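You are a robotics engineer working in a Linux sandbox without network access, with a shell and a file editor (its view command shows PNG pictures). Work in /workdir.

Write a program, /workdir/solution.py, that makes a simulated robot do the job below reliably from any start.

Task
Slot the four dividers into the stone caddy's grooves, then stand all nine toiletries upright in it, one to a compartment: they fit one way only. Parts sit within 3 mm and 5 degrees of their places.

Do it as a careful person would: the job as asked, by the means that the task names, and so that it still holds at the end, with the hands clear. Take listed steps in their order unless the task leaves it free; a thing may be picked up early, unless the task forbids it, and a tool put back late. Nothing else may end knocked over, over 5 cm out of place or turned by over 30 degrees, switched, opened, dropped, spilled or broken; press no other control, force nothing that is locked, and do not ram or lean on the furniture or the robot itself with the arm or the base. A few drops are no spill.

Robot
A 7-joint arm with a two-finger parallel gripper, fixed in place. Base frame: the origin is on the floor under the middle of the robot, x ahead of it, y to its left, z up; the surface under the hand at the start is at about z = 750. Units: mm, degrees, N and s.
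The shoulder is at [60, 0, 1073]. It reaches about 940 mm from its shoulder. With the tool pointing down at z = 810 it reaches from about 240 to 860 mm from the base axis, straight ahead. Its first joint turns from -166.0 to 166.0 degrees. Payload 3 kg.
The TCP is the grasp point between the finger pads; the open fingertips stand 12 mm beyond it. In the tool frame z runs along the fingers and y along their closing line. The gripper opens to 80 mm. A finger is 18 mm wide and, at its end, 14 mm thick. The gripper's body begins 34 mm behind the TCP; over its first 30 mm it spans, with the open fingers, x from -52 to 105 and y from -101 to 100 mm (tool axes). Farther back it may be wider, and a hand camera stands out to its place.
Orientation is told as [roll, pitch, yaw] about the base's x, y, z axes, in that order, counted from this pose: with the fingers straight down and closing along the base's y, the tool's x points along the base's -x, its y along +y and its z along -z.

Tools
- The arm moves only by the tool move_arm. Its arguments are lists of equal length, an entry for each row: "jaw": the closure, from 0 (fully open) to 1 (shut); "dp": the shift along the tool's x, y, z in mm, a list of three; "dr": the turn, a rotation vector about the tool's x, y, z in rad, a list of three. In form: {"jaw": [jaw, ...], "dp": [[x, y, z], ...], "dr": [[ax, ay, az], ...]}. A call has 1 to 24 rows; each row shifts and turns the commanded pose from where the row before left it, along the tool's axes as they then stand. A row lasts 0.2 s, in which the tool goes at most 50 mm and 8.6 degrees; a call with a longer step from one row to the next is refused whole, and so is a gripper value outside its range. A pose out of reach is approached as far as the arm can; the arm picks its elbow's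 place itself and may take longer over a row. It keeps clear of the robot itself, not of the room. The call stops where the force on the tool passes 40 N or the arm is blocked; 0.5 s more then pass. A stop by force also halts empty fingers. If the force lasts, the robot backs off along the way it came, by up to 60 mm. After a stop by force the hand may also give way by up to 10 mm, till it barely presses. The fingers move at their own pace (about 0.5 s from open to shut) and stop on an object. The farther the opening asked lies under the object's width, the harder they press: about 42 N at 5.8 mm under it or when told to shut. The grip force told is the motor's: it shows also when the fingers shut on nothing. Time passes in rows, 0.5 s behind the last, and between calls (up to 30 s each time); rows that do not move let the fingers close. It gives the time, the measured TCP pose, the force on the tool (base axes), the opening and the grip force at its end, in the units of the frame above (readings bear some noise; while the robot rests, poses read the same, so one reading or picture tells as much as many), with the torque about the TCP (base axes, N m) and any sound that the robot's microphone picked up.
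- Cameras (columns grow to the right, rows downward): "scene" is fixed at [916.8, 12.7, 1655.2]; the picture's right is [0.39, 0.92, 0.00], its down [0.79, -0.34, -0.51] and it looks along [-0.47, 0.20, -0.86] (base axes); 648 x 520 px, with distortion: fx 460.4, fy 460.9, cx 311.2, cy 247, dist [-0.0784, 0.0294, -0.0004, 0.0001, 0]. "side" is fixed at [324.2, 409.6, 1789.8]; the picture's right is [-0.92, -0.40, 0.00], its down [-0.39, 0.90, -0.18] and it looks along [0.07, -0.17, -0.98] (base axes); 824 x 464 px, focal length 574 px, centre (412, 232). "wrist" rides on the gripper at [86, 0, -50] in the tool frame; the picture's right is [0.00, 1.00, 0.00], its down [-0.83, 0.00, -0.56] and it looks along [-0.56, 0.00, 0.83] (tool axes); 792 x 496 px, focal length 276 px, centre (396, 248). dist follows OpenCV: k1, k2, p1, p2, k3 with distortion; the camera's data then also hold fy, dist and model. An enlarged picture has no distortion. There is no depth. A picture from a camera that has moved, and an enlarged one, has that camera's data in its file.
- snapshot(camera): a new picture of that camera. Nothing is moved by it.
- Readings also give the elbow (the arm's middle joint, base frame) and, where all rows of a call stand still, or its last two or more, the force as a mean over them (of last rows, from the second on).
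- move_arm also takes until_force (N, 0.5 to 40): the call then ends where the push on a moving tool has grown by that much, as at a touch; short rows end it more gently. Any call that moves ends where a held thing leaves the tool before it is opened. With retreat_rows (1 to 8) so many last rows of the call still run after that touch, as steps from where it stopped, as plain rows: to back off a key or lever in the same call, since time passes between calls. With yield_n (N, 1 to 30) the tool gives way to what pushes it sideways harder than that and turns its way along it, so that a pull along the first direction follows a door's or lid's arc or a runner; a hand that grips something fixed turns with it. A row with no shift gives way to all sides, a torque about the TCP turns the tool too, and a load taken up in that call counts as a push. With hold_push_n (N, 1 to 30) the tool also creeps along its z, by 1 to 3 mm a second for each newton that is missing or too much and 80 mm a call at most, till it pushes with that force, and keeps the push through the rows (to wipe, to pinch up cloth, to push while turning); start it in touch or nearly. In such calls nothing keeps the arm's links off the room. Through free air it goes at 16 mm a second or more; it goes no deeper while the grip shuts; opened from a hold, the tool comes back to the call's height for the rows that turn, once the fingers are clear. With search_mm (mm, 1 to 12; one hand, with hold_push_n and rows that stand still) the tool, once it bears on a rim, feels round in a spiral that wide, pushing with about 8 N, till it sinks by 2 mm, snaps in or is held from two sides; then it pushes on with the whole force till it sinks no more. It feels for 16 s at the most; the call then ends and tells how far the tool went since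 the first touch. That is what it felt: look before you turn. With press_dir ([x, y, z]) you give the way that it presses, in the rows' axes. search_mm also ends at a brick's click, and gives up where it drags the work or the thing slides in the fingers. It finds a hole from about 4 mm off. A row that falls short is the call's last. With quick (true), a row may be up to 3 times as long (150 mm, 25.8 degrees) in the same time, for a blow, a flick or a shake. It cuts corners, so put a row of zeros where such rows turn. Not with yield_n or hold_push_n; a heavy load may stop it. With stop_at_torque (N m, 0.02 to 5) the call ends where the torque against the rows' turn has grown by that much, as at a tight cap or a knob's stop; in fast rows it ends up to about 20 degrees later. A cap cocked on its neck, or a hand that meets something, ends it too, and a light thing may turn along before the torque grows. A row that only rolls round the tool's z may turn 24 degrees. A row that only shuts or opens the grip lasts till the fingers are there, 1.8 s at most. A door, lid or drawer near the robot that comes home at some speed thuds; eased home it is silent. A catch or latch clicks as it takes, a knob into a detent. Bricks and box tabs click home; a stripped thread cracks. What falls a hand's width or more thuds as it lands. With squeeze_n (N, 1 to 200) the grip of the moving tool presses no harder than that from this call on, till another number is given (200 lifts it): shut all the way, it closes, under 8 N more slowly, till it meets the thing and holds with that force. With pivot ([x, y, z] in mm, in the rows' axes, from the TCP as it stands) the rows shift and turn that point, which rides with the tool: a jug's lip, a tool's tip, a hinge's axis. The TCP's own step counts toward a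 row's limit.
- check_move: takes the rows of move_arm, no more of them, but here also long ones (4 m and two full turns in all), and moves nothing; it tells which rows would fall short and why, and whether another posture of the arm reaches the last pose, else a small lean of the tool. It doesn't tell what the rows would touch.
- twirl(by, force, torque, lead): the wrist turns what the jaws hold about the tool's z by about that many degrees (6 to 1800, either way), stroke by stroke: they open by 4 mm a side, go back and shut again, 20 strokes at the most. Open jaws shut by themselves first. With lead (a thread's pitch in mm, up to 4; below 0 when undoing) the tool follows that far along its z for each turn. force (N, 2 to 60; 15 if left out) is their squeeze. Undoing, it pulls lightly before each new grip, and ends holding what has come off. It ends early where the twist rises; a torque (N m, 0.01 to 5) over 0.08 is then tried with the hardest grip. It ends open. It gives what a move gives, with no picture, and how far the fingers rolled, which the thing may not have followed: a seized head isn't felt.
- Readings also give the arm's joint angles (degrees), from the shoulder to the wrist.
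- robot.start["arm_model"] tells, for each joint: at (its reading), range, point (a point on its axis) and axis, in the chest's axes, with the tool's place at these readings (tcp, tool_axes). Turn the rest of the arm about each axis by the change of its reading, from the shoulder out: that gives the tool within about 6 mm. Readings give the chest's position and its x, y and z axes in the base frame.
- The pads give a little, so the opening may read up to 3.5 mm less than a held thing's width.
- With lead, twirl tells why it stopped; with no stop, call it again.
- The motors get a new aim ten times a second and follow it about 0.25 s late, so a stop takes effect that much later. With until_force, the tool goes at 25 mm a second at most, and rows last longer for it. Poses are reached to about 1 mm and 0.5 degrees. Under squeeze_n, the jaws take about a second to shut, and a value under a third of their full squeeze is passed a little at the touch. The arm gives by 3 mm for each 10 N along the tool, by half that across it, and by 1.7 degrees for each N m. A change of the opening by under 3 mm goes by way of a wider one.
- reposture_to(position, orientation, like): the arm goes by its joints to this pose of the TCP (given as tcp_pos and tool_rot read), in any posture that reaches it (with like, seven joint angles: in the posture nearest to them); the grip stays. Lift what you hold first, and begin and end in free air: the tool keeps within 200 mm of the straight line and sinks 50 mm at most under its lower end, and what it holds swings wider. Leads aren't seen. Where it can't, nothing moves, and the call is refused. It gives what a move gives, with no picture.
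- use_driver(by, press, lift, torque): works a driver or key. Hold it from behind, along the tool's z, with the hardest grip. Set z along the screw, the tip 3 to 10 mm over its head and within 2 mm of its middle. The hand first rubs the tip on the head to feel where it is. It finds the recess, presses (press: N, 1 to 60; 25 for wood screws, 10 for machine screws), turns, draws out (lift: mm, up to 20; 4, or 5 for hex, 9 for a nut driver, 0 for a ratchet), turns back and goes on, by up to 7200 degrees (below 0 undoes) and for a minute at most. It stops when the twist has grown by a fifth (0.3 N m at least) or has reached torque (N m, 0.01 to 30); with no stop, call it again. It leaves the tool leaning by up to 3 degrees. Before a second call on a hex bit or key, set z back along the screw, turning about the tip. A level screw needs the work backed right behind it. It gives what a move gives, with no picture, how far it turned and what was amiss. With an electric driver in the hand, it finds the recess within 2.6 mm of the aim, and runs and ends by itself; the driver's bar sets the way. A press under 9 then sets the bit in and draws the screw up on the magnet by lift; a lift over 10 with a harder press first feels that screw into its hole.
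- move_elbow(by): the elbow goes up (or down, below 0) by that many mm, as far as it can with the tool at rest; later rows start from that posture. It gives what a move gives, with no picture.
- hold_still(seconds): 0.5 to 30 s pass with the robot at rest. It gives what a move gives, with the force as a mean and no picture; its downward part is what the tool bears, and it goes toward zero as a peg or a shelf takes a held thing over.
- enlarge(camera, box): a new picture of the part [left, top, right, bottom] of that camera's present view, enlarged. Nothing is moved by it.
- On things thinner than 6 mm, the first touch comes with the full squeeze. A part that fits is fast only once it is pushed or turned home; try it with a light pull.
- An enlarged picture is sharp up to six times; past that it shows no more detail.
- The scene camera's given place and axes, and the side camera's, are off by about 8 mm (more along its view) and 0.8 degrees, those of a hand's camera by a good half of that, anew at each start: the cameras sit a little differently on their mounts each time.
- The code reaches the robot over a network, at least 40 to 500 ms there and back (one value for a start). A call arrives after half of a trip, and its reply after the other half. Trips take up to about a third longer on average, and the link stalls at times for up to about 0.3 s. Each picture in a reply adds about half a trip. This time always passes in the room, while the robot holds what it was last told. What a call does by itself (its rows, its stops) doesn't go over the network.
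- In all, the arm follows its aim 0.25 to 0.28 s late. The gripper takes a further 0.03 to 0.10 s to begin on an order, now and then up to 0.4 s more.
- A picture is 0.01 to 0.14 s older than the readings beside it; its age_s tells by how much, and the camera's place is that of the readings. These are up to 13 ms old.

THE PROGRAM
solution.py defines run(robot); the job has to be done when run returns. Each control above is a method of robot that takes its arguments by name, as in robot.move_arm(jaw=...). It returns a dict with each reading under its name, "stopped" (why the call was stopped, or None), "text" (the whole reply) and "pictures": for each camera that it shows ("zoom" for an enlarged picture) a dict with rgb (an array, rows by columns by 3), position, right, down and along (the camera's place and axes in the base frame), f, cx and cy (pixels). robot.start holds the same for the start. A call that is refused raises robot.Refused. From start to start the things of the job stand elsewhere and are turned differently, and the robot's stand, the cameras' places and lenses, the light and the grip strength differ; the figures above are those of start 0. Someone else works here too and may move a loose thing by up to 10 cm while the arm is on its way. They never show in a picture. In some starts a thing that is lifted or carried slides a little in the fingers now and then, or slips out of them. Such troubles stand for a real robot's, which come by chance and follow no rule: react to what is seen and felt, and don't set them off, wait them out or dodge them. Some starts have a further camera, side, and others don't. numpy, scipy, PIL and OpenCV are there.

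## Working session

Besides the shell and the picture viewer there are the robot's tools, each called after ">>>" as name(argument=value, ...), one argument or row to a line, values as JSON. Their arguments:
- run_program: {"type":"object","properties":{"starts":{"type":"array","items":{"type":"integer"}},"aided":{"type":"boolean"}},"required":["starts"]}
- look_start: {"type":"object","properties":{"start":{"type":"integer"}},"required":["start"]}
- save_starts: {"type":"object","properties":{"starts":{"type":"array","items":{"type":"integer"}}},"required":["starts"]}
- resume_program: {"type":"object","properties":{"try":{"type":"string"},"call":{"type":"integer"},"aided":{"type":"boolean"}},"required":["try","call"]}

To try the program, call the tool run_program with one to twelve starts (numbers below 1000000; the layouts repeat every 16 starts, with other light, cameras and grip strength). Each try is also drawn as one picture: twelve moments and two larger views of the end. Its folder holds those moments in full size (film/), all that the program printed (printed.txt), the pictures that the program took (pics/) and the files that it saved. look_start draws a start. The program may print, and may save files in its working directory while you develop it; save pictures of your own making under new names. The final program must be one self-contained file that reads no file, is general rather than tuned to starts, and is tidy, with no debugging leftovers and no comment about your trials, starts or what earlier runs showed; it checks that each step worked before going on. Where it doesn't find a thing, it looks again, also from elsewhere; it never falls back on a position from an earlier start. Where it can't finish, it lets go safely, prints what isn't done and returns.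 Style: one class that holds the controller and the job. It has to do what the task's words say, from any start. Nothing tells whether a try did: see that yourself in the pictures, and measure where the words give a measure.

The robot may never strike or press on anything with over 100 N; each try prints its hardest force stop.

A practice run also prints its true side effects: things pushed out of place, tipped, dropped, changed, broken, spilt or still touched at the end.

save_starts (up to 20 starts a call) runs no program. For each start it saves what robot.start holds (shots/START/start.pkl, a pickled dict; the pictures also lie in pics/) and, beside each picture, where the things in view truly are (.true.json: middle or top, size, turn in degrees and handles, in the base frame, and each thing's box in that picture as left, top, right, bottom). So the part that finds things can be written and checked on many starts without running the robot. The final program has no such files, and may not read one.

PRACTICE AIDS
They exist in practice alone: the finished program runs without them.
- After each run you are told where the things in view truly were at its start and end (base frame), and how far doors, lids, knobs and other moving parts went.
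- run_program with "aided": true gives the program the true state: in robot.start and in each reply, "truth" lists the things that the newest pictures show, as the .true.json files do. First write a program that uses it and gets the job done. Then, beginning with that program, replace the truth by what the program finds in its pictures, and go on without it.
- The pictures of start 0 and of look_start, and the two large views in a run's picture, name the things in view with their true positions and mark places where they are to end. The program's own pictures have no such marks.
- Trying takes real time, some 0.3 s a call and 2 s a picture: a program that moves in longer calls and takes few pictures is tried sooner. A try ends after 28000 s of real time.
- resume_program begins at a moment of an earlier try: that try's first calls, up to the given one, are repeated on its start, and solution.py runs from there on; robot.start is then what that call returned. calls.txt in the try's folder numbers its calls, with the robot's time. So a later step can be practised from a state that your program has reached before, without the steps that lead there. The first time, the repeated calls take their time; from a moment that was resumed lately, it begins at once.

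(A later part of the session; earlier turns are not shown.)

>>> run_program(
  starts=[7,10],
  aided=true,
)

```text
start 7: the program ran to its end; ended at 3373 s after 1754 calls; force stops 0; side effects: none; picture: runs/012_start7/film.png
truly, at the start (base frame, mm): long divider middle [453.0, 298.0, 774.0], turned -45.0 degrees; short divider middle [595.0, 156.0, 774.0], turned 135.0 degrees; long divider middle [624.0, 186.0, 774.0], turned 135.0 degrees; short divider middle [483.0, 327.0, 774.0], turned -45.0 degrees; cold cream jar middle [880.0, 127.0, 775.0], turned -15.0 degrees; lip balm middle [392.0, 564.0, 782.0], turned -10.0 degrees; soap carton middle [510.0, 523.0, 794.0], turned 47.0 degrees; cotton bud box middle [868.0, 59.0, 771.0], turned 158.0 degrees; nail polish middle [698.0, 26.0, 799.0], turned 40.0 degrees; scent bottle middle [467.0, 421.0, 804.0], turned 4.0 degrees; rose water bottle middle [742.0, 418.0, 801.0], turned 126.0 degrees; talc tin middle [425.0, 625.0, 807.0], turned 50.0 degrees; hair oil bottle middle [358.0, 385.0, 819.0], turned -118.0 degrees; black work board middle [605.0, 308.0, 760.0], turned -45.0 degrees; stone caddy middle [640.0, 343.0, 779.0], turned -45.0 degrees
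truly, at the end (base frame, mm): long divider middle [648.0, 349.0, 784.0], turned -45.0 degrees; short divider middle [669.0, 316.0, 784.0], turned 45.0 degrees; long divider middle [617.0, 318.0, 784.0], turned -45.0 degrees; short divider middle [623.0, 361.0, 784.0], turned 45.0 degrees; cold cream jar middle [674.0, 366.0, 794.0], turned -26.0 degrees; lip balm middle [646.0, 266.0, 801.0], turned -47.0 degrees; soap carton middle [709.0, 330.0, 804.0], turned -45.0 degrees; cotton bud box middle [633.0, 404.0, 809.0], turned 135.0 degrees; nail polish middle [673.0, 294.0, 809.0], turned 135.0 degrees; scent bottle middle [569.0, 343.0, 814.0], turned -46.0 degrees; rose water bottle middle [610.0, 303.0, 820.0], turned 137.0 degrees; talc tin middle [637.0, 329.0, 826.0], turned -45.0 degrees; hair oil bottle middle [596.0, 369.0, 829.0], turned -132.0 degrees; stone caddy middle [641.0, 343.0, 779.0], turned -45.0 degrees; black work board middle [605.0, 308.0, 760.0], turned -45.0 degrees; cutlery drawer middle [574.0, 412.0, 638.0], slid to 0.0 (shut 0.0, open 310.0)
truly, parts that move: cutlery drawer slides from 0 (shut) to 310 (open) mm: 0 at the start, 0 to 0 on the way, 0 at the end
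ace.
Setback: the rose water bottle doesn't go into its place.
Setback: the rose water bottle doesn't go into its place.
Setback: the rose water bottle doesn't go into its place.
Setback: the rose water bottle doesn't go into its place.
Setback: the rose water bottle doesn't go into its place.
Setback: the rose water bottle doesn't go into its place.
Setback: the arm didn't get there (None).
Done: four dividers and nine toiletries are in the caddy.
calls 1754 pics 206 sim 3372.6 real 2843 cpu 82

start 10: the program ran to its end; ended at 10148 s after 5063 calls; force stops 1, the hardest at 40 N; side effects: none; picture: runs/012_start10/film.png
truly, at the start (base frame, mm): long divider middle [559.0, 333.0, 774.0], turned -45.0 degrees; short divider middle [701.0, 192.0, 774.0], turned 135.0 degrees; long divider middle [730.0, 221.0, 774.0], turned 135.0 degrees; short divider middle [589.0, 363.0, 774.0], turned -45.0 degrees; cold cream jar middle [826.0, 134.0, 784.0], turned 70.0 degrees; lip balm middle [501.0, 434.0, 791.0], turned -17.0 degrees; soap carton middle [612.0, 563.0, 794.0], turned 17.0 degrees; cotton bud box middle [924.0, 59.0, 790.0], turned 58.0 degrees; nail polish middle [932.0, 256.0, 799.0], turned -153.0 degrees; scent bottle middle [517.0, 523.0, 804.0], turned 71.0 degrees; rose water bottle middle [787.0, 529.0, 801.0], turned 118.0 degrees; talc tin middle [591.0, 468.0, 816.0], turned 99.0 degrees; hair oil bottle middle [408.0, 540.0, 810.0], turned -169.0 degrees
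truly, at the end (base frame, mm): long divider middle [724.0, 355.0, 784.0], turned -45.0 degrees; short divider middle [776.0, 352.0, 784.0], turned 45.0 degrees; long divider middle [755.0, 386.0, 784.0], turned -45.0 degrees; short divider middle [731.0, 398.0, 784.0], turned 45.0 degrees; cold cream jar middle [780.0, 402.0, 794.0], turned 87.0 degrees; lip balm middle [752.0, 302.0, 801.0], turned -42.0 degrees; soap carton middle [815.0, 365.0, 804.0], turned -45.0 degrees; cotton bud box middle [739.0, 441.0, 809.0], turned 135.0 degrees; nail polish middle [779.0, 330.0, 809.0], turned 135.0 degrees; scent bottle middle [675.0, 379.0, 814.0], turned 135.0 degrees; rose water bottle middle [422.0, 518.0, 801.0], turned 29.0 degrees; talc tin middle [575.0, 477.0, 816.0], turned 64.0 degrees; hair oil bottle middle [703.0, 405.0, 829.0], turned 168.0 degrees; stone caddy middle [748.0, 380.0, 779.0], turned -45.0 degrees; black work board middle [711.0, 343.0, 760.0], turned -45.0 degrees; white tray middle [705.0, 817.0, 758.0], turned -42.0 degrees
truly, parts that move: cutlery drawer slides from 0 (shut) to 310 (open) mm: 0 at the start, 0 to 0 on the way, 0 at the end
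hing on its way down to the talc tin.
Setback: the hand met something on its way down to the talc tin.
Setback: the hand met something on its way down to the talc tin.
Setback: the hand met something on its way down to the talc tin.
Setback: the hand met something on its way down to the talc tin.
Setback: the hand met something on its way down to the talc tin.
Setback: the arm didn't get there (None).
Not in the caddy: rose water bottle, talc tin
calls 5063 pics 783 sim 10148.3 real 8945 cpu 307
```

```bash
cd /workdir; grep -v "STOP" runs/012_start7/out.txt | cut -c1-260 | head -150
```

```text
cfg {}
     caddy support 0.96
     caddy support 0.78
     caddy support 0.94
     caddy support 0.93
     caddy support 0.94
     caddy support 0.95
     caddy support 0.95
     caddy support 0.89
#14 p7 t36 calib 7 0.26 [ -1.7   3.1 -12.7] [640.4 342.5 758.4] -44.92
#34 p17 t79 survey F:hair=0.88 F:talc=0.59 F:rose=0.16 F:scen=0.63 F:nail=0.71 F:cott=0.85 F:soap=0.88 F:lip =0.64 F:cold=0.67 long=0.46 long=0.54 shor=0.42 shor=0.48 cold=0.64 lip =0.60 soap=0.88 cott=0.89 nail=0.63 scen=0.63 talc=0.63 hair=0.83 F:rose=0.50
      long divider [ 100.5 -122.2    0. ] tilt 0.0 yaw -180.0 ERR [ 1.3 -1.  -0.6] ttilt 0 True
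      long divider [ -99.9 -164.2   -0. ] tilt 0.0 yaw 0.0 ERR [ 0.7 -1.2 -0.6] ttilt 0 True
      short divider [ 100.4 -164.2    0. ] tilt 0.0 yaw -180.0 ERR [ 0.6 -0.7 -0.6] ttilt 180 True
      short divider [ -99.7 -122.2    0. ] tilt 0.0 yaw 0.0 ERR [ 0.6 -0.6 -0.6] ttilt 180 True
      cold cream jar [324.2  17.1  -9. ] tilt 0.0 yaw 41.1 ERR [ 2.1 -1.4 -0.6] ttilt 0 True
      lip balm [-331.6  -19.7   -9. ] tilt 0.0 yaw 37.6 ERR [-0.3 -1.4 -0.6] ttilt 0 True
      soap carton [-218.9   35.1    0. ] tilt 0.0 yaw 92.0 ERR [ 0.2 -1.1 -0.6] ttilt 0 True
      cotton bud box [362.3 -39.4  12.5] tilt 90.0 yaw 16.1 ERR [ 1.2 -0.2 -0.1] ttilt 90 False
      nail polish [ 264.9 -183.3    0. ] tilt 0.0 yaw 86.3 ERR [ 0.6 -0.3 -0.6] ttilt 0 True
      scent bottle [-176.7  -67.     0. ] tilt 0.0 yaw -130.9 ERR [ 0.9 -1.2 -0.6] ttilt 0 True
      rose water bottle [ 19.3 125.3  -8.9] tilt 0.4 yaw 171.9 ERR [ 0.4 -0.8 -0.5] ttilt 0 True
      talc tin [-351.2   47.9   -9. ] tilt 0.0 yaw 96.1 ERR [ 0.5 -0.6 -0.6] ttilt 0 True
      hair oil bottle [-228.6 -169.9   -0. ] tilt 0.0 yaw 43.6 ERR [ 0.6 -1.4 -0.6] ttilt 0 True
#34 p17 t79 MOVE long divider to [  0. -35.  10.] up 1.0 cost 6.0 tilt 0/0 w 4/16 tcp [-0.  0. 26.] cpu 0
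#36 p18 t88   refit long divider 0.50 [ 101.  -122.3   -0. ] tilt 0.0 yaw 180.0 ERR [ 1.6 -1.4 -0.6] ttilt 0
#46 p19 t107   grip 0.59 d [ 3.1 -0.2 -0.6] [-0.   0.1 -0. ] seen [-0.  -0.1 -0.4] [-0.   0.4  0. ] w 3.6 F [ 0.2 -0.2  0. ]  -179.9 ERR [ 0.3 -0.7 -0.6] ttilt 0
#50 p20 t117   hold 0.81 local [0.1 0.1 0.4] [ 0.  -0.5 -0. ]  -0.2 ERR [ 0.1 -0.3 -0.7] ttilt 0
#72 p20 t155   lower True steps 21 off [-0.   0.4  0.4] F [-1.1 -0.3  5. ] maxlat 2.0 maxT 0.11  
#76 p21 t162   refit long divider 0.94 [ -0.  -35.2  10. ] tilt 0.0 yaw 0.2 ERR [ 0.5 -0.5 -0.6] ttilt 0
#76 p21 t162 MOVE rose water bottle to [-378.9 -110.9   -9. ] up 1.0 cost 5.7 tilt 10/10 w 20/48 tcp [-0. -0. 90.] cpu 1
#79 p22 t170   refit rose water bottle 0.29 [ 19.6 124.8  -9. ] tilt 0.0 yaw 171.9 ERR [ 0.4 -0.9 -0.6] ttilt 0
#89 p23 t187   grip 0.04 d [ 1.2 -0.   2. ] [-0.   0.1 -0. ] seen [-0.2  0.2  1.5] [-0.1  0.8  0. ] w 19.5 F [ 0.9 -0.2  2.9]  172.2 ERR [ 4.5 -2.6 -0.6] ttilt 1
#93 p24 t199   hold 0.04 0.10 0.12 0.07 local [-0.6 -0.3  0.5] [ 0.1 -1.6 -0. ] SLID [-0.6 -0.3  0.5] [ 0.1 -1.6 -0. ]  -165.0 ERR [ 7.8 -1.  -0.9] ttilt 0
#102 p24 t217   lower True steps 7 off [0.5 0.2 0.6] F [-0.4 -0.3  3.5] maxlat 0.5 maxT 0.04  
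#106 p25 t223   refit rose water bottle 0.05 [-378.3 -111.1   -9. ] tilt 0.0 yaw -160.9 ERR [ 8.  -1.1 -0.6] ttilt 0
#114 p29 t239   closely rose water bottle True guess [-378.9 -110.9   -9. ] tilt 0.0 yaw -165.1 ERR [ 7.8 -0.5 -0.6] ttilt 0 -> [-384.  -116.    -9.2] tilt 0.1 yaw -145.4 ERR [ 0.7 -0.5 -0.8] ttilt 0 True
#114 p29 t239 MOVE long divider to [ 0.  9. 10.] up 1.0 cost 2.7 tilt 0/0 w 4/16 tcp [-0.  0. 26.] cpu 0
#116 p30 t246   refit long divider 0.64 [-100.5 -163.8    0. ] tilt 0.0 yaw 0.0 ERR [ 0.5 -0.6 -0.6] ttilt 0
#126 p31 t265   grip 0.67 d [ 0.2 -0.2 -0.1] [-0.  -0.1 -0. ] seen [ 0.  -0.1 -0.1] [-0. -0.  0.] w 3.6 F [-0.1 -0.3  0. ]  0.2 ERR [ 0.7 -0.4 -0.6] ttilt 0
#129 p32 t272   hold 0.83 local [0.1 0.  0.5] [ 0.  -0.4 -0.1]  0.3 ERR [ 0.3 -0.2 -0.3] ttilt 0
#151 p32 t310   lower True steps 21 off [-0.3  0.3  1. ] F [-3.  -2.   7.7] maxlat 3.6 maxT 0.05  
#155 p33 t317   refit long divider 0.93 [ 0.   9.4 10. ] tilt 0.0 yaw 0.1 ERR [ 1.  -0.9 -0.6] ttilt 0
#155 p33 t317 MOVE short divider to [39.  0. 10.] up 1.0 cost 1.3 tilt 0/0 w 4/16 tcp [-14.   0.  26.] cpu 0
#157 p34 t321   refit short divider 0.60 [  99.4 -164.1    0. ] tilt 0.0 yaw 179.9 ERR [-0.1  0.  -0.6] ttilt 180
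#167 p35 t340   grip 0.60 d [ 0.1 -0.2 -0.9] [-0. -0. -0.] seen [ 0.1 -0.1 -0.2] [-0.  -0.2  0. ] w 3.5 F [-0.1 -0.1  0.4]  -179.8 ERR [ 0.2 -0.6 -0.6] ttilt 180
#170 p36 t348   hold 0.57 local [-0.2 -0.   0.5] [ 0.   0.4 -0.1]  90.1 ERR [-0.1 -0.3 -0.8] ttilt 180
#192 p36 t385   lower True steps 21 off [0.1 0.2 1.1] F [-2.3  0.2  6.7] maxlat 2.4 maxT 0.20  
#196 p37 t393   refit short divider 0.78 [39.2  0.  10. ] tilt 0.0 yaw 90.2 ERR [ 0.2 -1.2 -0.6] ttilt 180
#196 p37 t393 MOVE short divider to [-25.   0.  10.] up 1.0 cost 2.0 tilt 10/10 w 4/16 tcp [-14.  -0.  26.] cpu 0
#198 p38 t397   refit short divider 0.71 [-100.  -121.8    0. ] tilt 0.0 yaw -0.0 ERR [ 0.6 -0.1 -0.6] ttilt 180
#208 p39 t417   grip 0.77 d [-0.1 -0.2 -0.3] [-0.  0. -0.] seen [ 0.1 -0.1 -0.7] [-0.  -0.2  0. ] w 3.4 F [ 0.3 -0.4 -0.1]  0.3 ERR [ 0.3 -0.6 -0.6] ttilt 180
#211 p40 t424   hold 0.57 0.38 0.62 0.59 local [-0.   0.   0.5] [ 0.   0.1 -0. ]  90.1 ERR [-0.2 -0.1 -0.2] ttilt 180
#233 p40 t462   lower True steps 21 off [0.6 0.1 0.8] F [-2.9 -1.2  8.4] maxlat 3.4 maxT 0.12  
#237 p41 t470   refit short divider 0.77 [-24.7   0.   10. ] tilt 0.0 yaw 90.1 ERR [-0.  -0.1 -0.6] ttilt 180
#237 p41 t470 MOVE cold cream jar to [ 7. 38. 10.] up 1.0 cost 12.2 tilt 20/20 w 51/63 tcp [-0. -0. 48.] cpu 0
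#240 p42 t478   refit cold cream jar 0.91 [322.8  16.5  -9. ] tilt 0.0 yaw 41.0 ERR [ 0.6 -0.8 -0.6] ttilt 0
#250 p43 t496   grip 0.30 d [-1.1  0.1 -0.7] [-0.  -0.1  0. ] seen [-0.3  0.  -0.2] [-0.   0.8  0. ] w 49.9 F [ 0.1 -0.1  0.1]  41.4 ERR [ 0.4  1.2 -0.5] ttilt 0
#253 p44 t505   hold 0.74 local [ 1.8 -0.4 -0.8] [ 0.  -0.6 -0. ] SLID [ 1.8 -0.4 -0.8] [ 0.  -0.6 -0. ]  30.5 ERR [ 0.4 -1.1 -0. ] ttilt 0
#276 p44 t544   lower True steps 21 off [0.1 0.4 1. ] F [-0.5 -0.9  5.1] maxlat 1.4 maxT 0.11  
#280 p45 t551   refit cold cream jar 0.78 [ 6.8 39.2 10.1] tilt 0.0 yaw 28.6 ERR [-0.1 -0.5 -0.5] ttilt 0
#280 p45 t551 MOVE lip balm to [ 57. -51.  10.] up 1.0 cost 2.9 tilt 10/10 w 25/37 tcp [ 0. -0. 57.] cpu 1
#282 p46 t556   refit lip balm 0.67 [-331.5  -18.9   -9. ] tilt 0.0 yaw 37.7 ERR [ 0.3 -0.8 -0.6] ttilt 0
#292 p47 t575   grip 0.57 d [-1.4 -0.3 -0.1] [ 0.  -0.2 -0. ] seen [-1.5 -0.1  0.2] [ 0.1  2.4 -0. ] w 24.0 F [-0. -0.  0.]  37.8 ERR [ 0.1 -0.2 -0.4] ttilt 0
#296 p48 t585   hold 0.62 local [ 0.  -0.1  0. ] [-0.   0.1  0. ]  0.4 ERR [ 0.8 -0.3 -0. ] ttilt 0
#317 p48 t623   lower True steps 20 off [ 0.1 -0.   0.7] F [-1.  -0.7  4.1] maxlat 1.2 maxT 0.06  
#321 p49 t629   refit lip balm 0.31 [ 57.4 -51.4  10. ] tilt 0.0 yaw 5.2 ERR [-0.3 -0.5 -0.6] ttilt 0
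#321 p49 t629 MOVE soap carton to [57. 38. 10.] up 1.0 cost 3.4 tilt 0/0 w 51/63 tcp [ 0. -0. 68.] cpu 0
#323 p50 t634   refit soap carton 0.93 [-218.9   35.2    0. ] tilt 0.0 yaw 91.7 ERR [ 0.2 -0.  -0.6] ttilt 0
#323 p50 t634   refit scent bottle 0.28 [-176.6  -67.    -0. ] tilt 0.0 yaw -130.2 ERR [ 1.  -1.3 -0.6] ttilt 0
#333 p51 t651   grip 0.92 d [-0.7 -0.2 -0.7] [ 0.  -0.1  0. ] seen [ 0.2 -0.  -0. ] [ 0.  -0.2  0.1] w 50.6 F [-0.3  0.   0.5]  92.1 ERR [ 0.1  0.2 -0.6] ttilt 0
#336 p52 t659   hold 0.91 local [-0.3 -0.   0.1] [ 0.   0.3 -0. ]  0.5 ERR [ 0.1 -0.6 -0.5] ttilt 0
#357 p52 t695   lower True steps 20 off [-0.5 -0.2  1. ] F [-0.6  0.1  3.3] maxlat 0.6 maxT 0.10  
#361 p53 t702   refit soap carton 0.86 [57.6 38.  10.1] tilt 0.0 yaw -0.2 ERR [ 0.  -0.2 -0.5] ttilt 0
#366 p55 t711 label cotton bud box True [362.3 -39.4  12.5] tilt 90.0 yaw 16.1 ERR [ 1.2 -0.2 -0.1] ttilt 90
#366 p55 t711 MOVE cotton bud box to [276.1 -17.   21.5] up 0.0 cost 77.3 tilt 10/10 w 51/63 tcp [ 9.5 -0.  33. ] cpu 1
#368 p56 t714   refit cotton bud box 0.95 [361.9 -39.9  12.5] tilt 90.0 yaw -62.1 ERR [ 0.6 -0.3 -0.1] ttilt 90
#378 p57 t734   grip 0.87 d [ 0.7 -0.1 -1.9] [0. 0. 0.] seen [ 0.1 -0.1 -0.2] [ 0.  -0.   0.1] w 50.7 F [-0.  -0.2  0.1]  -52.2 ERR [-0.2  0.  -0.8] ttilt 90
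#381 p58 t742   hold 0.87 local [ 0.1 -0.  -0. ] [-0.   0.1 -0. ]  173.8 ERR [ 0.4 -0.2 -1. ] ttilt 90
#389 p58 t756   lower True steps 7 off [ 0.8 -0.2  0.2] F [-1.5 -0.4  5.7] maxlat 1.6 maxT 0.09  
#393 p59 t764 MOVE cotton bud box to [247.4 -44.6   0. ] up 1.0 cost 22.8 tilt 45/45 w 51/63 tcp [ 9.5 -0.  54. ] cpu 0
#395 p60 t768   refit cotton bud box 0.94 [237.   -6.6  21.5] tilt 90.0 yaw 55.1 ERR [ 0.6 -0.6 -0.1] ttilt 90
#405 p61 t787   grip 0.89 d [ 1.  -0.1 -1.8] [-0.  -0.1  0. ] seen [-0.1 -0.1  0.1] [-0.1  0.2  0.1] w 50.7 F [ 0.1 -0.   0. ]  75.4 ERR [ 0.4 -0.4 -0.1] ttilt 90
#408 p62 t795   hold 0.89 local [-0. -0.  0.] [-0.  -0.1  0. ]  -44.9 ERR [ 0.1 -0.3 -0.4] ttilt 1
#416 p62 t809   lower True steps 7 off [0.1 0.4 0.6] F [-1.4 -0.1  4.8] maxlat 1.4 maxT 0.05  
#420 p63 t816 MOVE cotton bud box to [-50.  38.  10.] up 1.0 cost 0.1 tilt 0/0 w 51/63 tcp [-0. -0. 68.] cpu 0
#423 p64 t826   refit cotton bud box 0.88 [247.5 -44.8  -0. ] tilt 0.0 yaw -44.8 ERR [ 0.1 -1.  -0.6] ttilt 0
#433 p65 t845   grip 0.89 d [ 1.5 -0.1 -1.1] [-0.1  0.2  0. ] seen [ 0.1 -0.1 -0.1] [-0.2  0.   0.1] w 50.4 F [-0.3  0.1  1.1]  -44.7 ERR [ 0.2 -1.  -0.4] ttilt 0
#436 p66 t853   hold 0.88 local [ 0.1 -0.  -0. ] [ 0.  -0.1 -0. ]  0.2 ERR [-0.4 -0.6  0.3] ttilt 0
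#457 p66 t891   lower True steps 20 off [-0.1 -0.6  1.1] F [-0.3 -0.2  3.6] maxlat 0.5 maxT 0.07  
#461 p67 t897   refit cotton bud box 0.92 [-49.3  37.5  10.1] tilt 0.0 yaw -0.2 ERR [-0.  -0.1 -0.6] ttilt 0
#461 p67 t897 MOVE nail polish to [ 57. -13.  10.] up 1.0 cost 0.2 tilt 0/0 w 15/27 tcp [-0. -0. 68.] cpu 0
#463 p68 t901   refit nail polish 0.63 [ 264.3 -183.3   -0. ] tilt 0.0 yaw 85.7 ERR [ 0.1  0.1 -0.6] ttilt 0
#473 p69 t919   grip 0.56 d [ 1.   0.  -0.7] [-0.  0.  0.] seen [-0.3 -0.  -0.1] [-0.1  0.5  0. ] w 14.2 F [-0.2 -0.2  0.1]  86.0 ERR [ 0.1 -0.5 -0.5] ttilt 0
#476 p70 t926   hold 0.60 local [ 1.5 -0.1 -0.5] [ 0.  -0.9 -0. ] SLID [ 1.5 -0.1 -0.5] [ 0.  -0.9 -0. ]  -179.9 ERR [-0.1 -0.4 -0.3] ttilt 0
#498 p70 t966   lower True steps 20 off [-0.  -0.4  1.4] F [0.5 0.4 3.5] maxlat 0.6 maxT 0.10  
#502 p71 t972   refit nail polish 0.62 [ 57.3 -12.4  10. ] tilt 0.0 yaw 177.4 ERR [ 0.2 -0.8 -0.6] ttilt 0
#502 p71 t972 MOVE scent bottle to [-50. -51.  10.] up 1.0 cost 0.1 tilt 0/0 w 18/30 tcp [ 0.  0. 78.] cpu 0
#504 p72 t977   refit scent bottle 0.66 [-176.9  -66.6    0. ] tilt 0.0 yaw -130.5 ERR [ 1.2 -0.8 -0.6] ttilt 0
#514 p73 t994   grip 0.66 d [-0.9 -0.4 -1.1] [ 0.1 -0.3  0. ] seen [ 1.3 -0.1 -1.1] [ 0.1 -0.7  0. ] w 17.4 F [0.3 0.3 0.4]  -130.0 ERR [ 0.4 -0.1 -0.6] ttilt 0
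#517 p74 t1000   hold 0.66 local [-0.1  0.   0.1] [-0.   0.2  0. ]  -179.7 ERR [ 0.5 -0.3 -0.4] ttilt 0
#538 p74 t1036   lower True steps 20 off [0.  0.  0.6] F [ 0.2 -0.4  2.7] maxlat 0.4 maxT 0.07  
#542 p75 t1043   refit scent bottle 0.51 [-49.5 -50.8  10. ] tilt 0.0 yaw -179.2 ERR [ 0.5 -0.5 -0.6] ttilt 0
#542 p75 t1043 MOVE rose water bottle to [  7. -51.  10.] up 1.0 cost 0.0 tilt 0/0 w 20/64 tcp [ 0. -0. 90.] cpu 0
#544 p76 t1047   refit rose water bottle 0.40 [-384.3 -115.9   -9. ] tilt 0.0 yaw -145.7 ERR [ 0.5 -0.3 -0.6] ttilt 0
#554 p77 t1065   grip 0.00 d [-0.5  0.   0.2] [0.  0.1 0. ] seen [-0.6  0.  -0.2] [0. 0. 0.] w 19.4 F [ 0.  -0.1  1.9]  -145.2 ERR [-7.   8.4 -0.6] ttilt 1
#558 p78 t1075   hold 0.02 0.08 0.08 0.09 local [-0.   0.1  1.4] [-0.   0.5 -0. ] SLID [-0.   0.1  1.4] [-0.   0.5 -0. ]  -179.4 ERR [-1.  10.3 -2.3] ttilt 1
#602 p78 t1153   lower False steps 42 off [ 2.6 -4.6 29.2] F [0.2 0.3 2.1] maxlat 2.2 maxT 0.23 HOPS [((29.5), [-0.4, -0.0, 5.2], [-0.07, 0.09, 0.01]), ((29.5), [-0.6, 1.2, 5.3], [-0.01, 0.13, -0.03]), ((29.4), [0.0, 0.1, 5.7], [-0.07, 0.09, -0.05]), ((29.3), 
#605 p79 t1158   hold 0.01 0.07 0.06 0.08 local [-0.5  0.   1.6] [0.  0.5 0. ] SLID [-0.5  0.   1.6] [0.  0.5 0. ]  -179.4 ERR [-0.5 10.7 -2. ] ttilt 0
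#649 p79 t1236   lower False steps 42 off [ 4.4  0.4 30. ] F [-0.4  0.1  0.4] maxlat 2.1 maxT 0.11 HOPS [((29.2), [-0.6, 0.7, 5.8], [0.03, 0.04, 0.02]), ((29.1), [-0.7, 0.9, 4.8], [0.01, 0.07, -0.01]), ((29.3), [-1.1, -0.4, 5.2], [-0.04, 0.08, -0.01]), ((29.1)
Setback: the rose water bottle doesn't go into its place.
#651 p80 t1239   hold 0.01 0.06 0.05 0.09 local [-1.3  0.2  2.2] [-0.   0.4 -0. ] SLID [-1.3  0.2  2.2] [-0.   0.4 -0. ]  -179.4 ERR [-0.6 11.8 -3.4] ttilt 0
#654 p81 t1246   hold 0.00 0.07 0.09 0.08 local [-0.6 -0.   1.5] [-0.  -0.6  0. ] SLID [-0.6 -0.   1.5] [-0.  -0.6  0. ]  -134.9 ERR [-8.4  8.1 -2.5] ttilt 0
#664 p81 t1268   lower True steps 8 off [ 0.3  0.8 -0.7] F [-0.6 -0.7  4.9] maxlat 0.9 maxT 0.05  
#668 p82 t1274   refit rose water bottle 0.02 [-364.2 -111.5   -9. ] tilt 0.0 yaw -134.8 ERR [-9.2  9.6 -0.6] ttilt 0
#676 p86 t1294   closely rose water bottle True guess [-362.9 -110.9   -9. ] tilt 0.0 yaw -135.1 ERR [-7.8  9.2 -0.6] ttilt 0 -> [-349.9 -111.5   -9.2] tilt 0.0 yaw 179.2 ERR [ 1.  -0.4 -0.8] ttilt 0 True
#682 p89 t1310 survey rose=0.47 talc=0.54 hair=0.87
#682 p89 t1310 MOVE rose water bottle to [  7. -51.  10.] up 1.0 cost 0.1 tilt 0/0 w 20/64 tcp [ 0. -0. 90.] cpu 0
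#684 p90 t1316   refit rose water bottle 0.41 [-349.8 -111.7   -9. ] tilt 0.0 yaw 178.4 ERR [ 0.9 -0.6 -0.6] ttilt 0
#694 p91 t1333   grip 0.03 d [-0.1 -0.   0.2] [-0.  -0.1  0. ] seen [-3.6 -0.1  1.1] [ 0.   2.3 -0. ] w 19.8 F [-0.4 -0.9  3.4]  178.9 ERR [-0.2 -3.6 -0.6] ttilt 0
#698 p92 t1344   hold 0.05 0.09 0.10 0.09 local [ 0.   0.2 -0.1] [-0.1  0.9  0. ] SLID [ 0.   0.2 -0.1] [-0.1  0.9  0. ]  -179.5 ERR [-0.1 -3.5 -0.6] ttilt 0
#741 p92 t1419   lower False steps 41 off [ 2.8 -5.3 31.3] F [-0.  -0.3 -0.1] maxlat 1.7 maxT 0.23 HOPS [((31.0), [-1.7, -0.5, 5.2], [-0.07, 0.13, -0.02]), ((31.1), [0.3, -1.2, 3.5], [-0.13, 0.02, 0.02]), ((31.0), [0.1, 0.1, 3.6], [-0.05, 0.03, -0.04]), ((31.1
#744 p93 t1424   hold 0.04 0.07 0.08 0.08 local [ 1.5 -0.  -1.5] [-0.   0.4  0. ] SLID [ 1.5 -0.  -1.5] [-0.   0.4  0. ]  -179.5 ERR [-0.1 -4.9  0.3] ttilt 1
#786 p93 t1499   lower False steps 40 off [ 4.4 -1.8 32.9] F [-0.2 -0.1 -0.2] maxlat 1.6 maxT 0.11 HOPS [((32.2), [0.0, 0.0, 3.0], [-0.05, 0.02, 0.06]), ((32.1), [-0.4, -1.1, 3.8], [-0.03, 0.02, 0.03]), ((32.2), [-0.2, 0.5, 3.6], [-0.05, -0.01, 0.02]), ((32.3)
Setback: the rose water bottle doesn't go into its place.
#788 p94 t1502   hold 0.04 0.10 0.07 0.08 local [ 0.1  0.1 -0. ] [-0.   0.3  0. ]  -179.6 ERR [ 0.4 -3.3 -1.2] ttilt 0
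#791 p95 t1510   hold 0.05 0.11 0.13 0.10 local [ 2.7 -0.1 -2.4] [ 0. -1. -0.] SLID [ 2.7 -0.1 -2.4] [ 0. -1. -0.]  -134.6 ERR [ 3.9 -4.   2. ] ttilt 0
#797 p95 t1525   lower True steps 4 off [2.3 0.3 3.6] F [ 0.4 -0.7  3.7] maxlat 0.8 maxT 0.05  
#801 p96 t1531   refit rose water bottle 0.02 [-355.4 -103.8   -9. ] tilt 0.0 yaw -136.5 ERR [ 4.5 -3.1 -0.6] ttilt 0
#809 p100 t1550   closely rose water bottle True guess [-354.9 -102.9   -9. ] tilt 0.0 yaw -135.1 ERR [ 5.5 -2.8 -0.6] ttilt 0 -> [-360.6 -104.8   -9.1] tilt 0.0 yaw -179.8 ERR [ 0.1 -0.1 -0.7] ttilt 0 True
#815 p103 t1566 survey rose=0.50 talc=0.55 hair=0.88
#815 p103 t1566 MOVE rose water bottle to [  7. -51.  10.] up 1.0 cost 0.1 tilt 0/0 w 20/64 tcp [-0.  0. 90.] cpu 0
#817 p104 t1572   refit rose water bottle 0.40 [-360.7 -104.9   -9. ] tilt 0.0 yaw 179.4 ERR [-0.  -0.1 -0.6] ttilt 0
#827 p105 t1590   grip 0.04 d [0.3 0.  0.1] [-0.  -0.2  0. ] seen [ 1.7 -0.1 -0.9] [-0.  -1.4  0. ] w 19.7 F [ 0.5 -0.3  2.7]  179.9 ERR [ 0.6 -0.1 -0.6] ttilt 0
#831 p106 t1600   hold 0.05 0.10 0.09 0.11 local [ 0.1  0.  -0. ] [-0.   0.7 -0. ]  -179.6 ERR [ 0.8 -0.2 -0.6] ttilt 1
#873 p106 t1674   lower False steps 41 off [ 5.7  2.1 31.3] F [ 0.2 -0.2  0.1] maxlat 1.7 maxT 0.12 HOPS [((30.8), [-0.1, -0.4, 3.6], [-0.01, -0.06, -0.03]), ((31.0), [0.2, 0.9, 3.3], [0.02, -0.06, -0.06]), ((30.9), [-0.6, -0.4, 5.3], [-0.05, 0.0, -0.05]), ((3
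#876 p107 t1679   hold 0.05 0.09 0.10 0.10 local [-0.   0.1  0. ] [-0.1  0.9 -0. ] SLID [-0.   0.1  0. ] [-0.1  0.9 -0. ]  -179.5 ERR [-0.4 -1.2 -0.7] ttilt 0
#916 p107 t1750   lower False steps 38 off [ 4.5 -3.  31.9] F [ 0.1 -0.1  0.3] maxlat 1.3 maxT 0.25 HOPS [((31.2), [-0.1, 0.0, 3.2], [0.01, -0.02, 0.01]), ((31.0), [0.0, -0.9, 5.1], [-0.24, 0.06, 0.01]), ((31.3), [-0.1, 0.1, 3.0], [-0.03, 0.04, 0.03]), ((31.0)
Setback: the rose water bottle doesn't go into its place.
#918 p108 t1753   hold 0.04 0.07 0.11 0.12 local [-0. -0. -0.] [ 0.  -0.3 -0. ]  -179.5 ERR [-0.   0.3 -0.5] ttilt 1
#921 p109 t1761   hold 0.04 0.09 0.10 0.10 local [ 0. -0.  0.] [0.  0.2 0. ]  -134.7 ERR [-0.5  0.3 -0.7] ttilt 0
#928 p109 t1777   lower True steps 6 off [1.2 0.3 1. ] F [ 0.4 -0.7  3.5] maxlat 0.8 maxT 0.11  
#932 p110 t1783   refit rose water bottle 0.09 [-362.7 -112.1   -9. ] tilt 0.0 yaw -141.4 ERR [ 0.5 -0.8 -0.6] ttilt 0
#940 p114 t1803   closely rose water bottle True guess [-362.9 -110.9   -9. ] tilt 0.0 yaw -135.1 ERR [ 1.2  0.2 -0.6] ttilt 0 -> [-362.6 -111.8   -9.3] tilt 0.0 yaw -179.5 ERR [ 0.7 -0.7 -0.9] ttilt 0 True
#946 p117 t1818 survey rose=0.46 talc=0.49 hair=0.91
#946 p117 t1818 MOVE rose water bottle to [  7. -51.  10.] up 1.0 cost 0.1 tilt 0/0 w 20/64 tcp [-0. -0. 90.] cpu 0
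#948 p118 t1825   refit rose water bottle 0.41 [-362.9 -112.1   -9. ] tilt 0.0 yaw 179.8 ERR [ 0.3 -0.7 -0.6] ttilt 0
#958 p119 t1842   grip 0.02 d [0.3 0.  0.4] [ 0. -0. -0.] seen [-1.1 -0.   0.7] [0.  0.7 0. ] w 19.6 F [-0.6 -0.2  3.2]  -179.8 ERR [ 0.2 -5.7 -0.6] ttilt 0
#962 p120 t1852   hold 0.03 0.06 0.09 0.10 local [-0.5  0.2  0.4] [-0.   0.3  0. ]  -179.7 ERR [-0.4 -5.4 -1. ] ttilt 0
#1003 p120 t1925   lower False steps 40 off [-0.9  0.6 31.7] F [-0.1 -0.3  0. ] maxlat 1.6 maxT 0.16 HOPS [((30.8), [-0.2, -0.0, 2.5], [0.03, 0.01, -0.02]), ((30.7), [-0.1, -0.1, 3.6], [0.02, 0.04, 0.0]), ((30.6), [-0.8, -0.7, 7.0], [-0.04, 0.09, -0.04]), ((30
```

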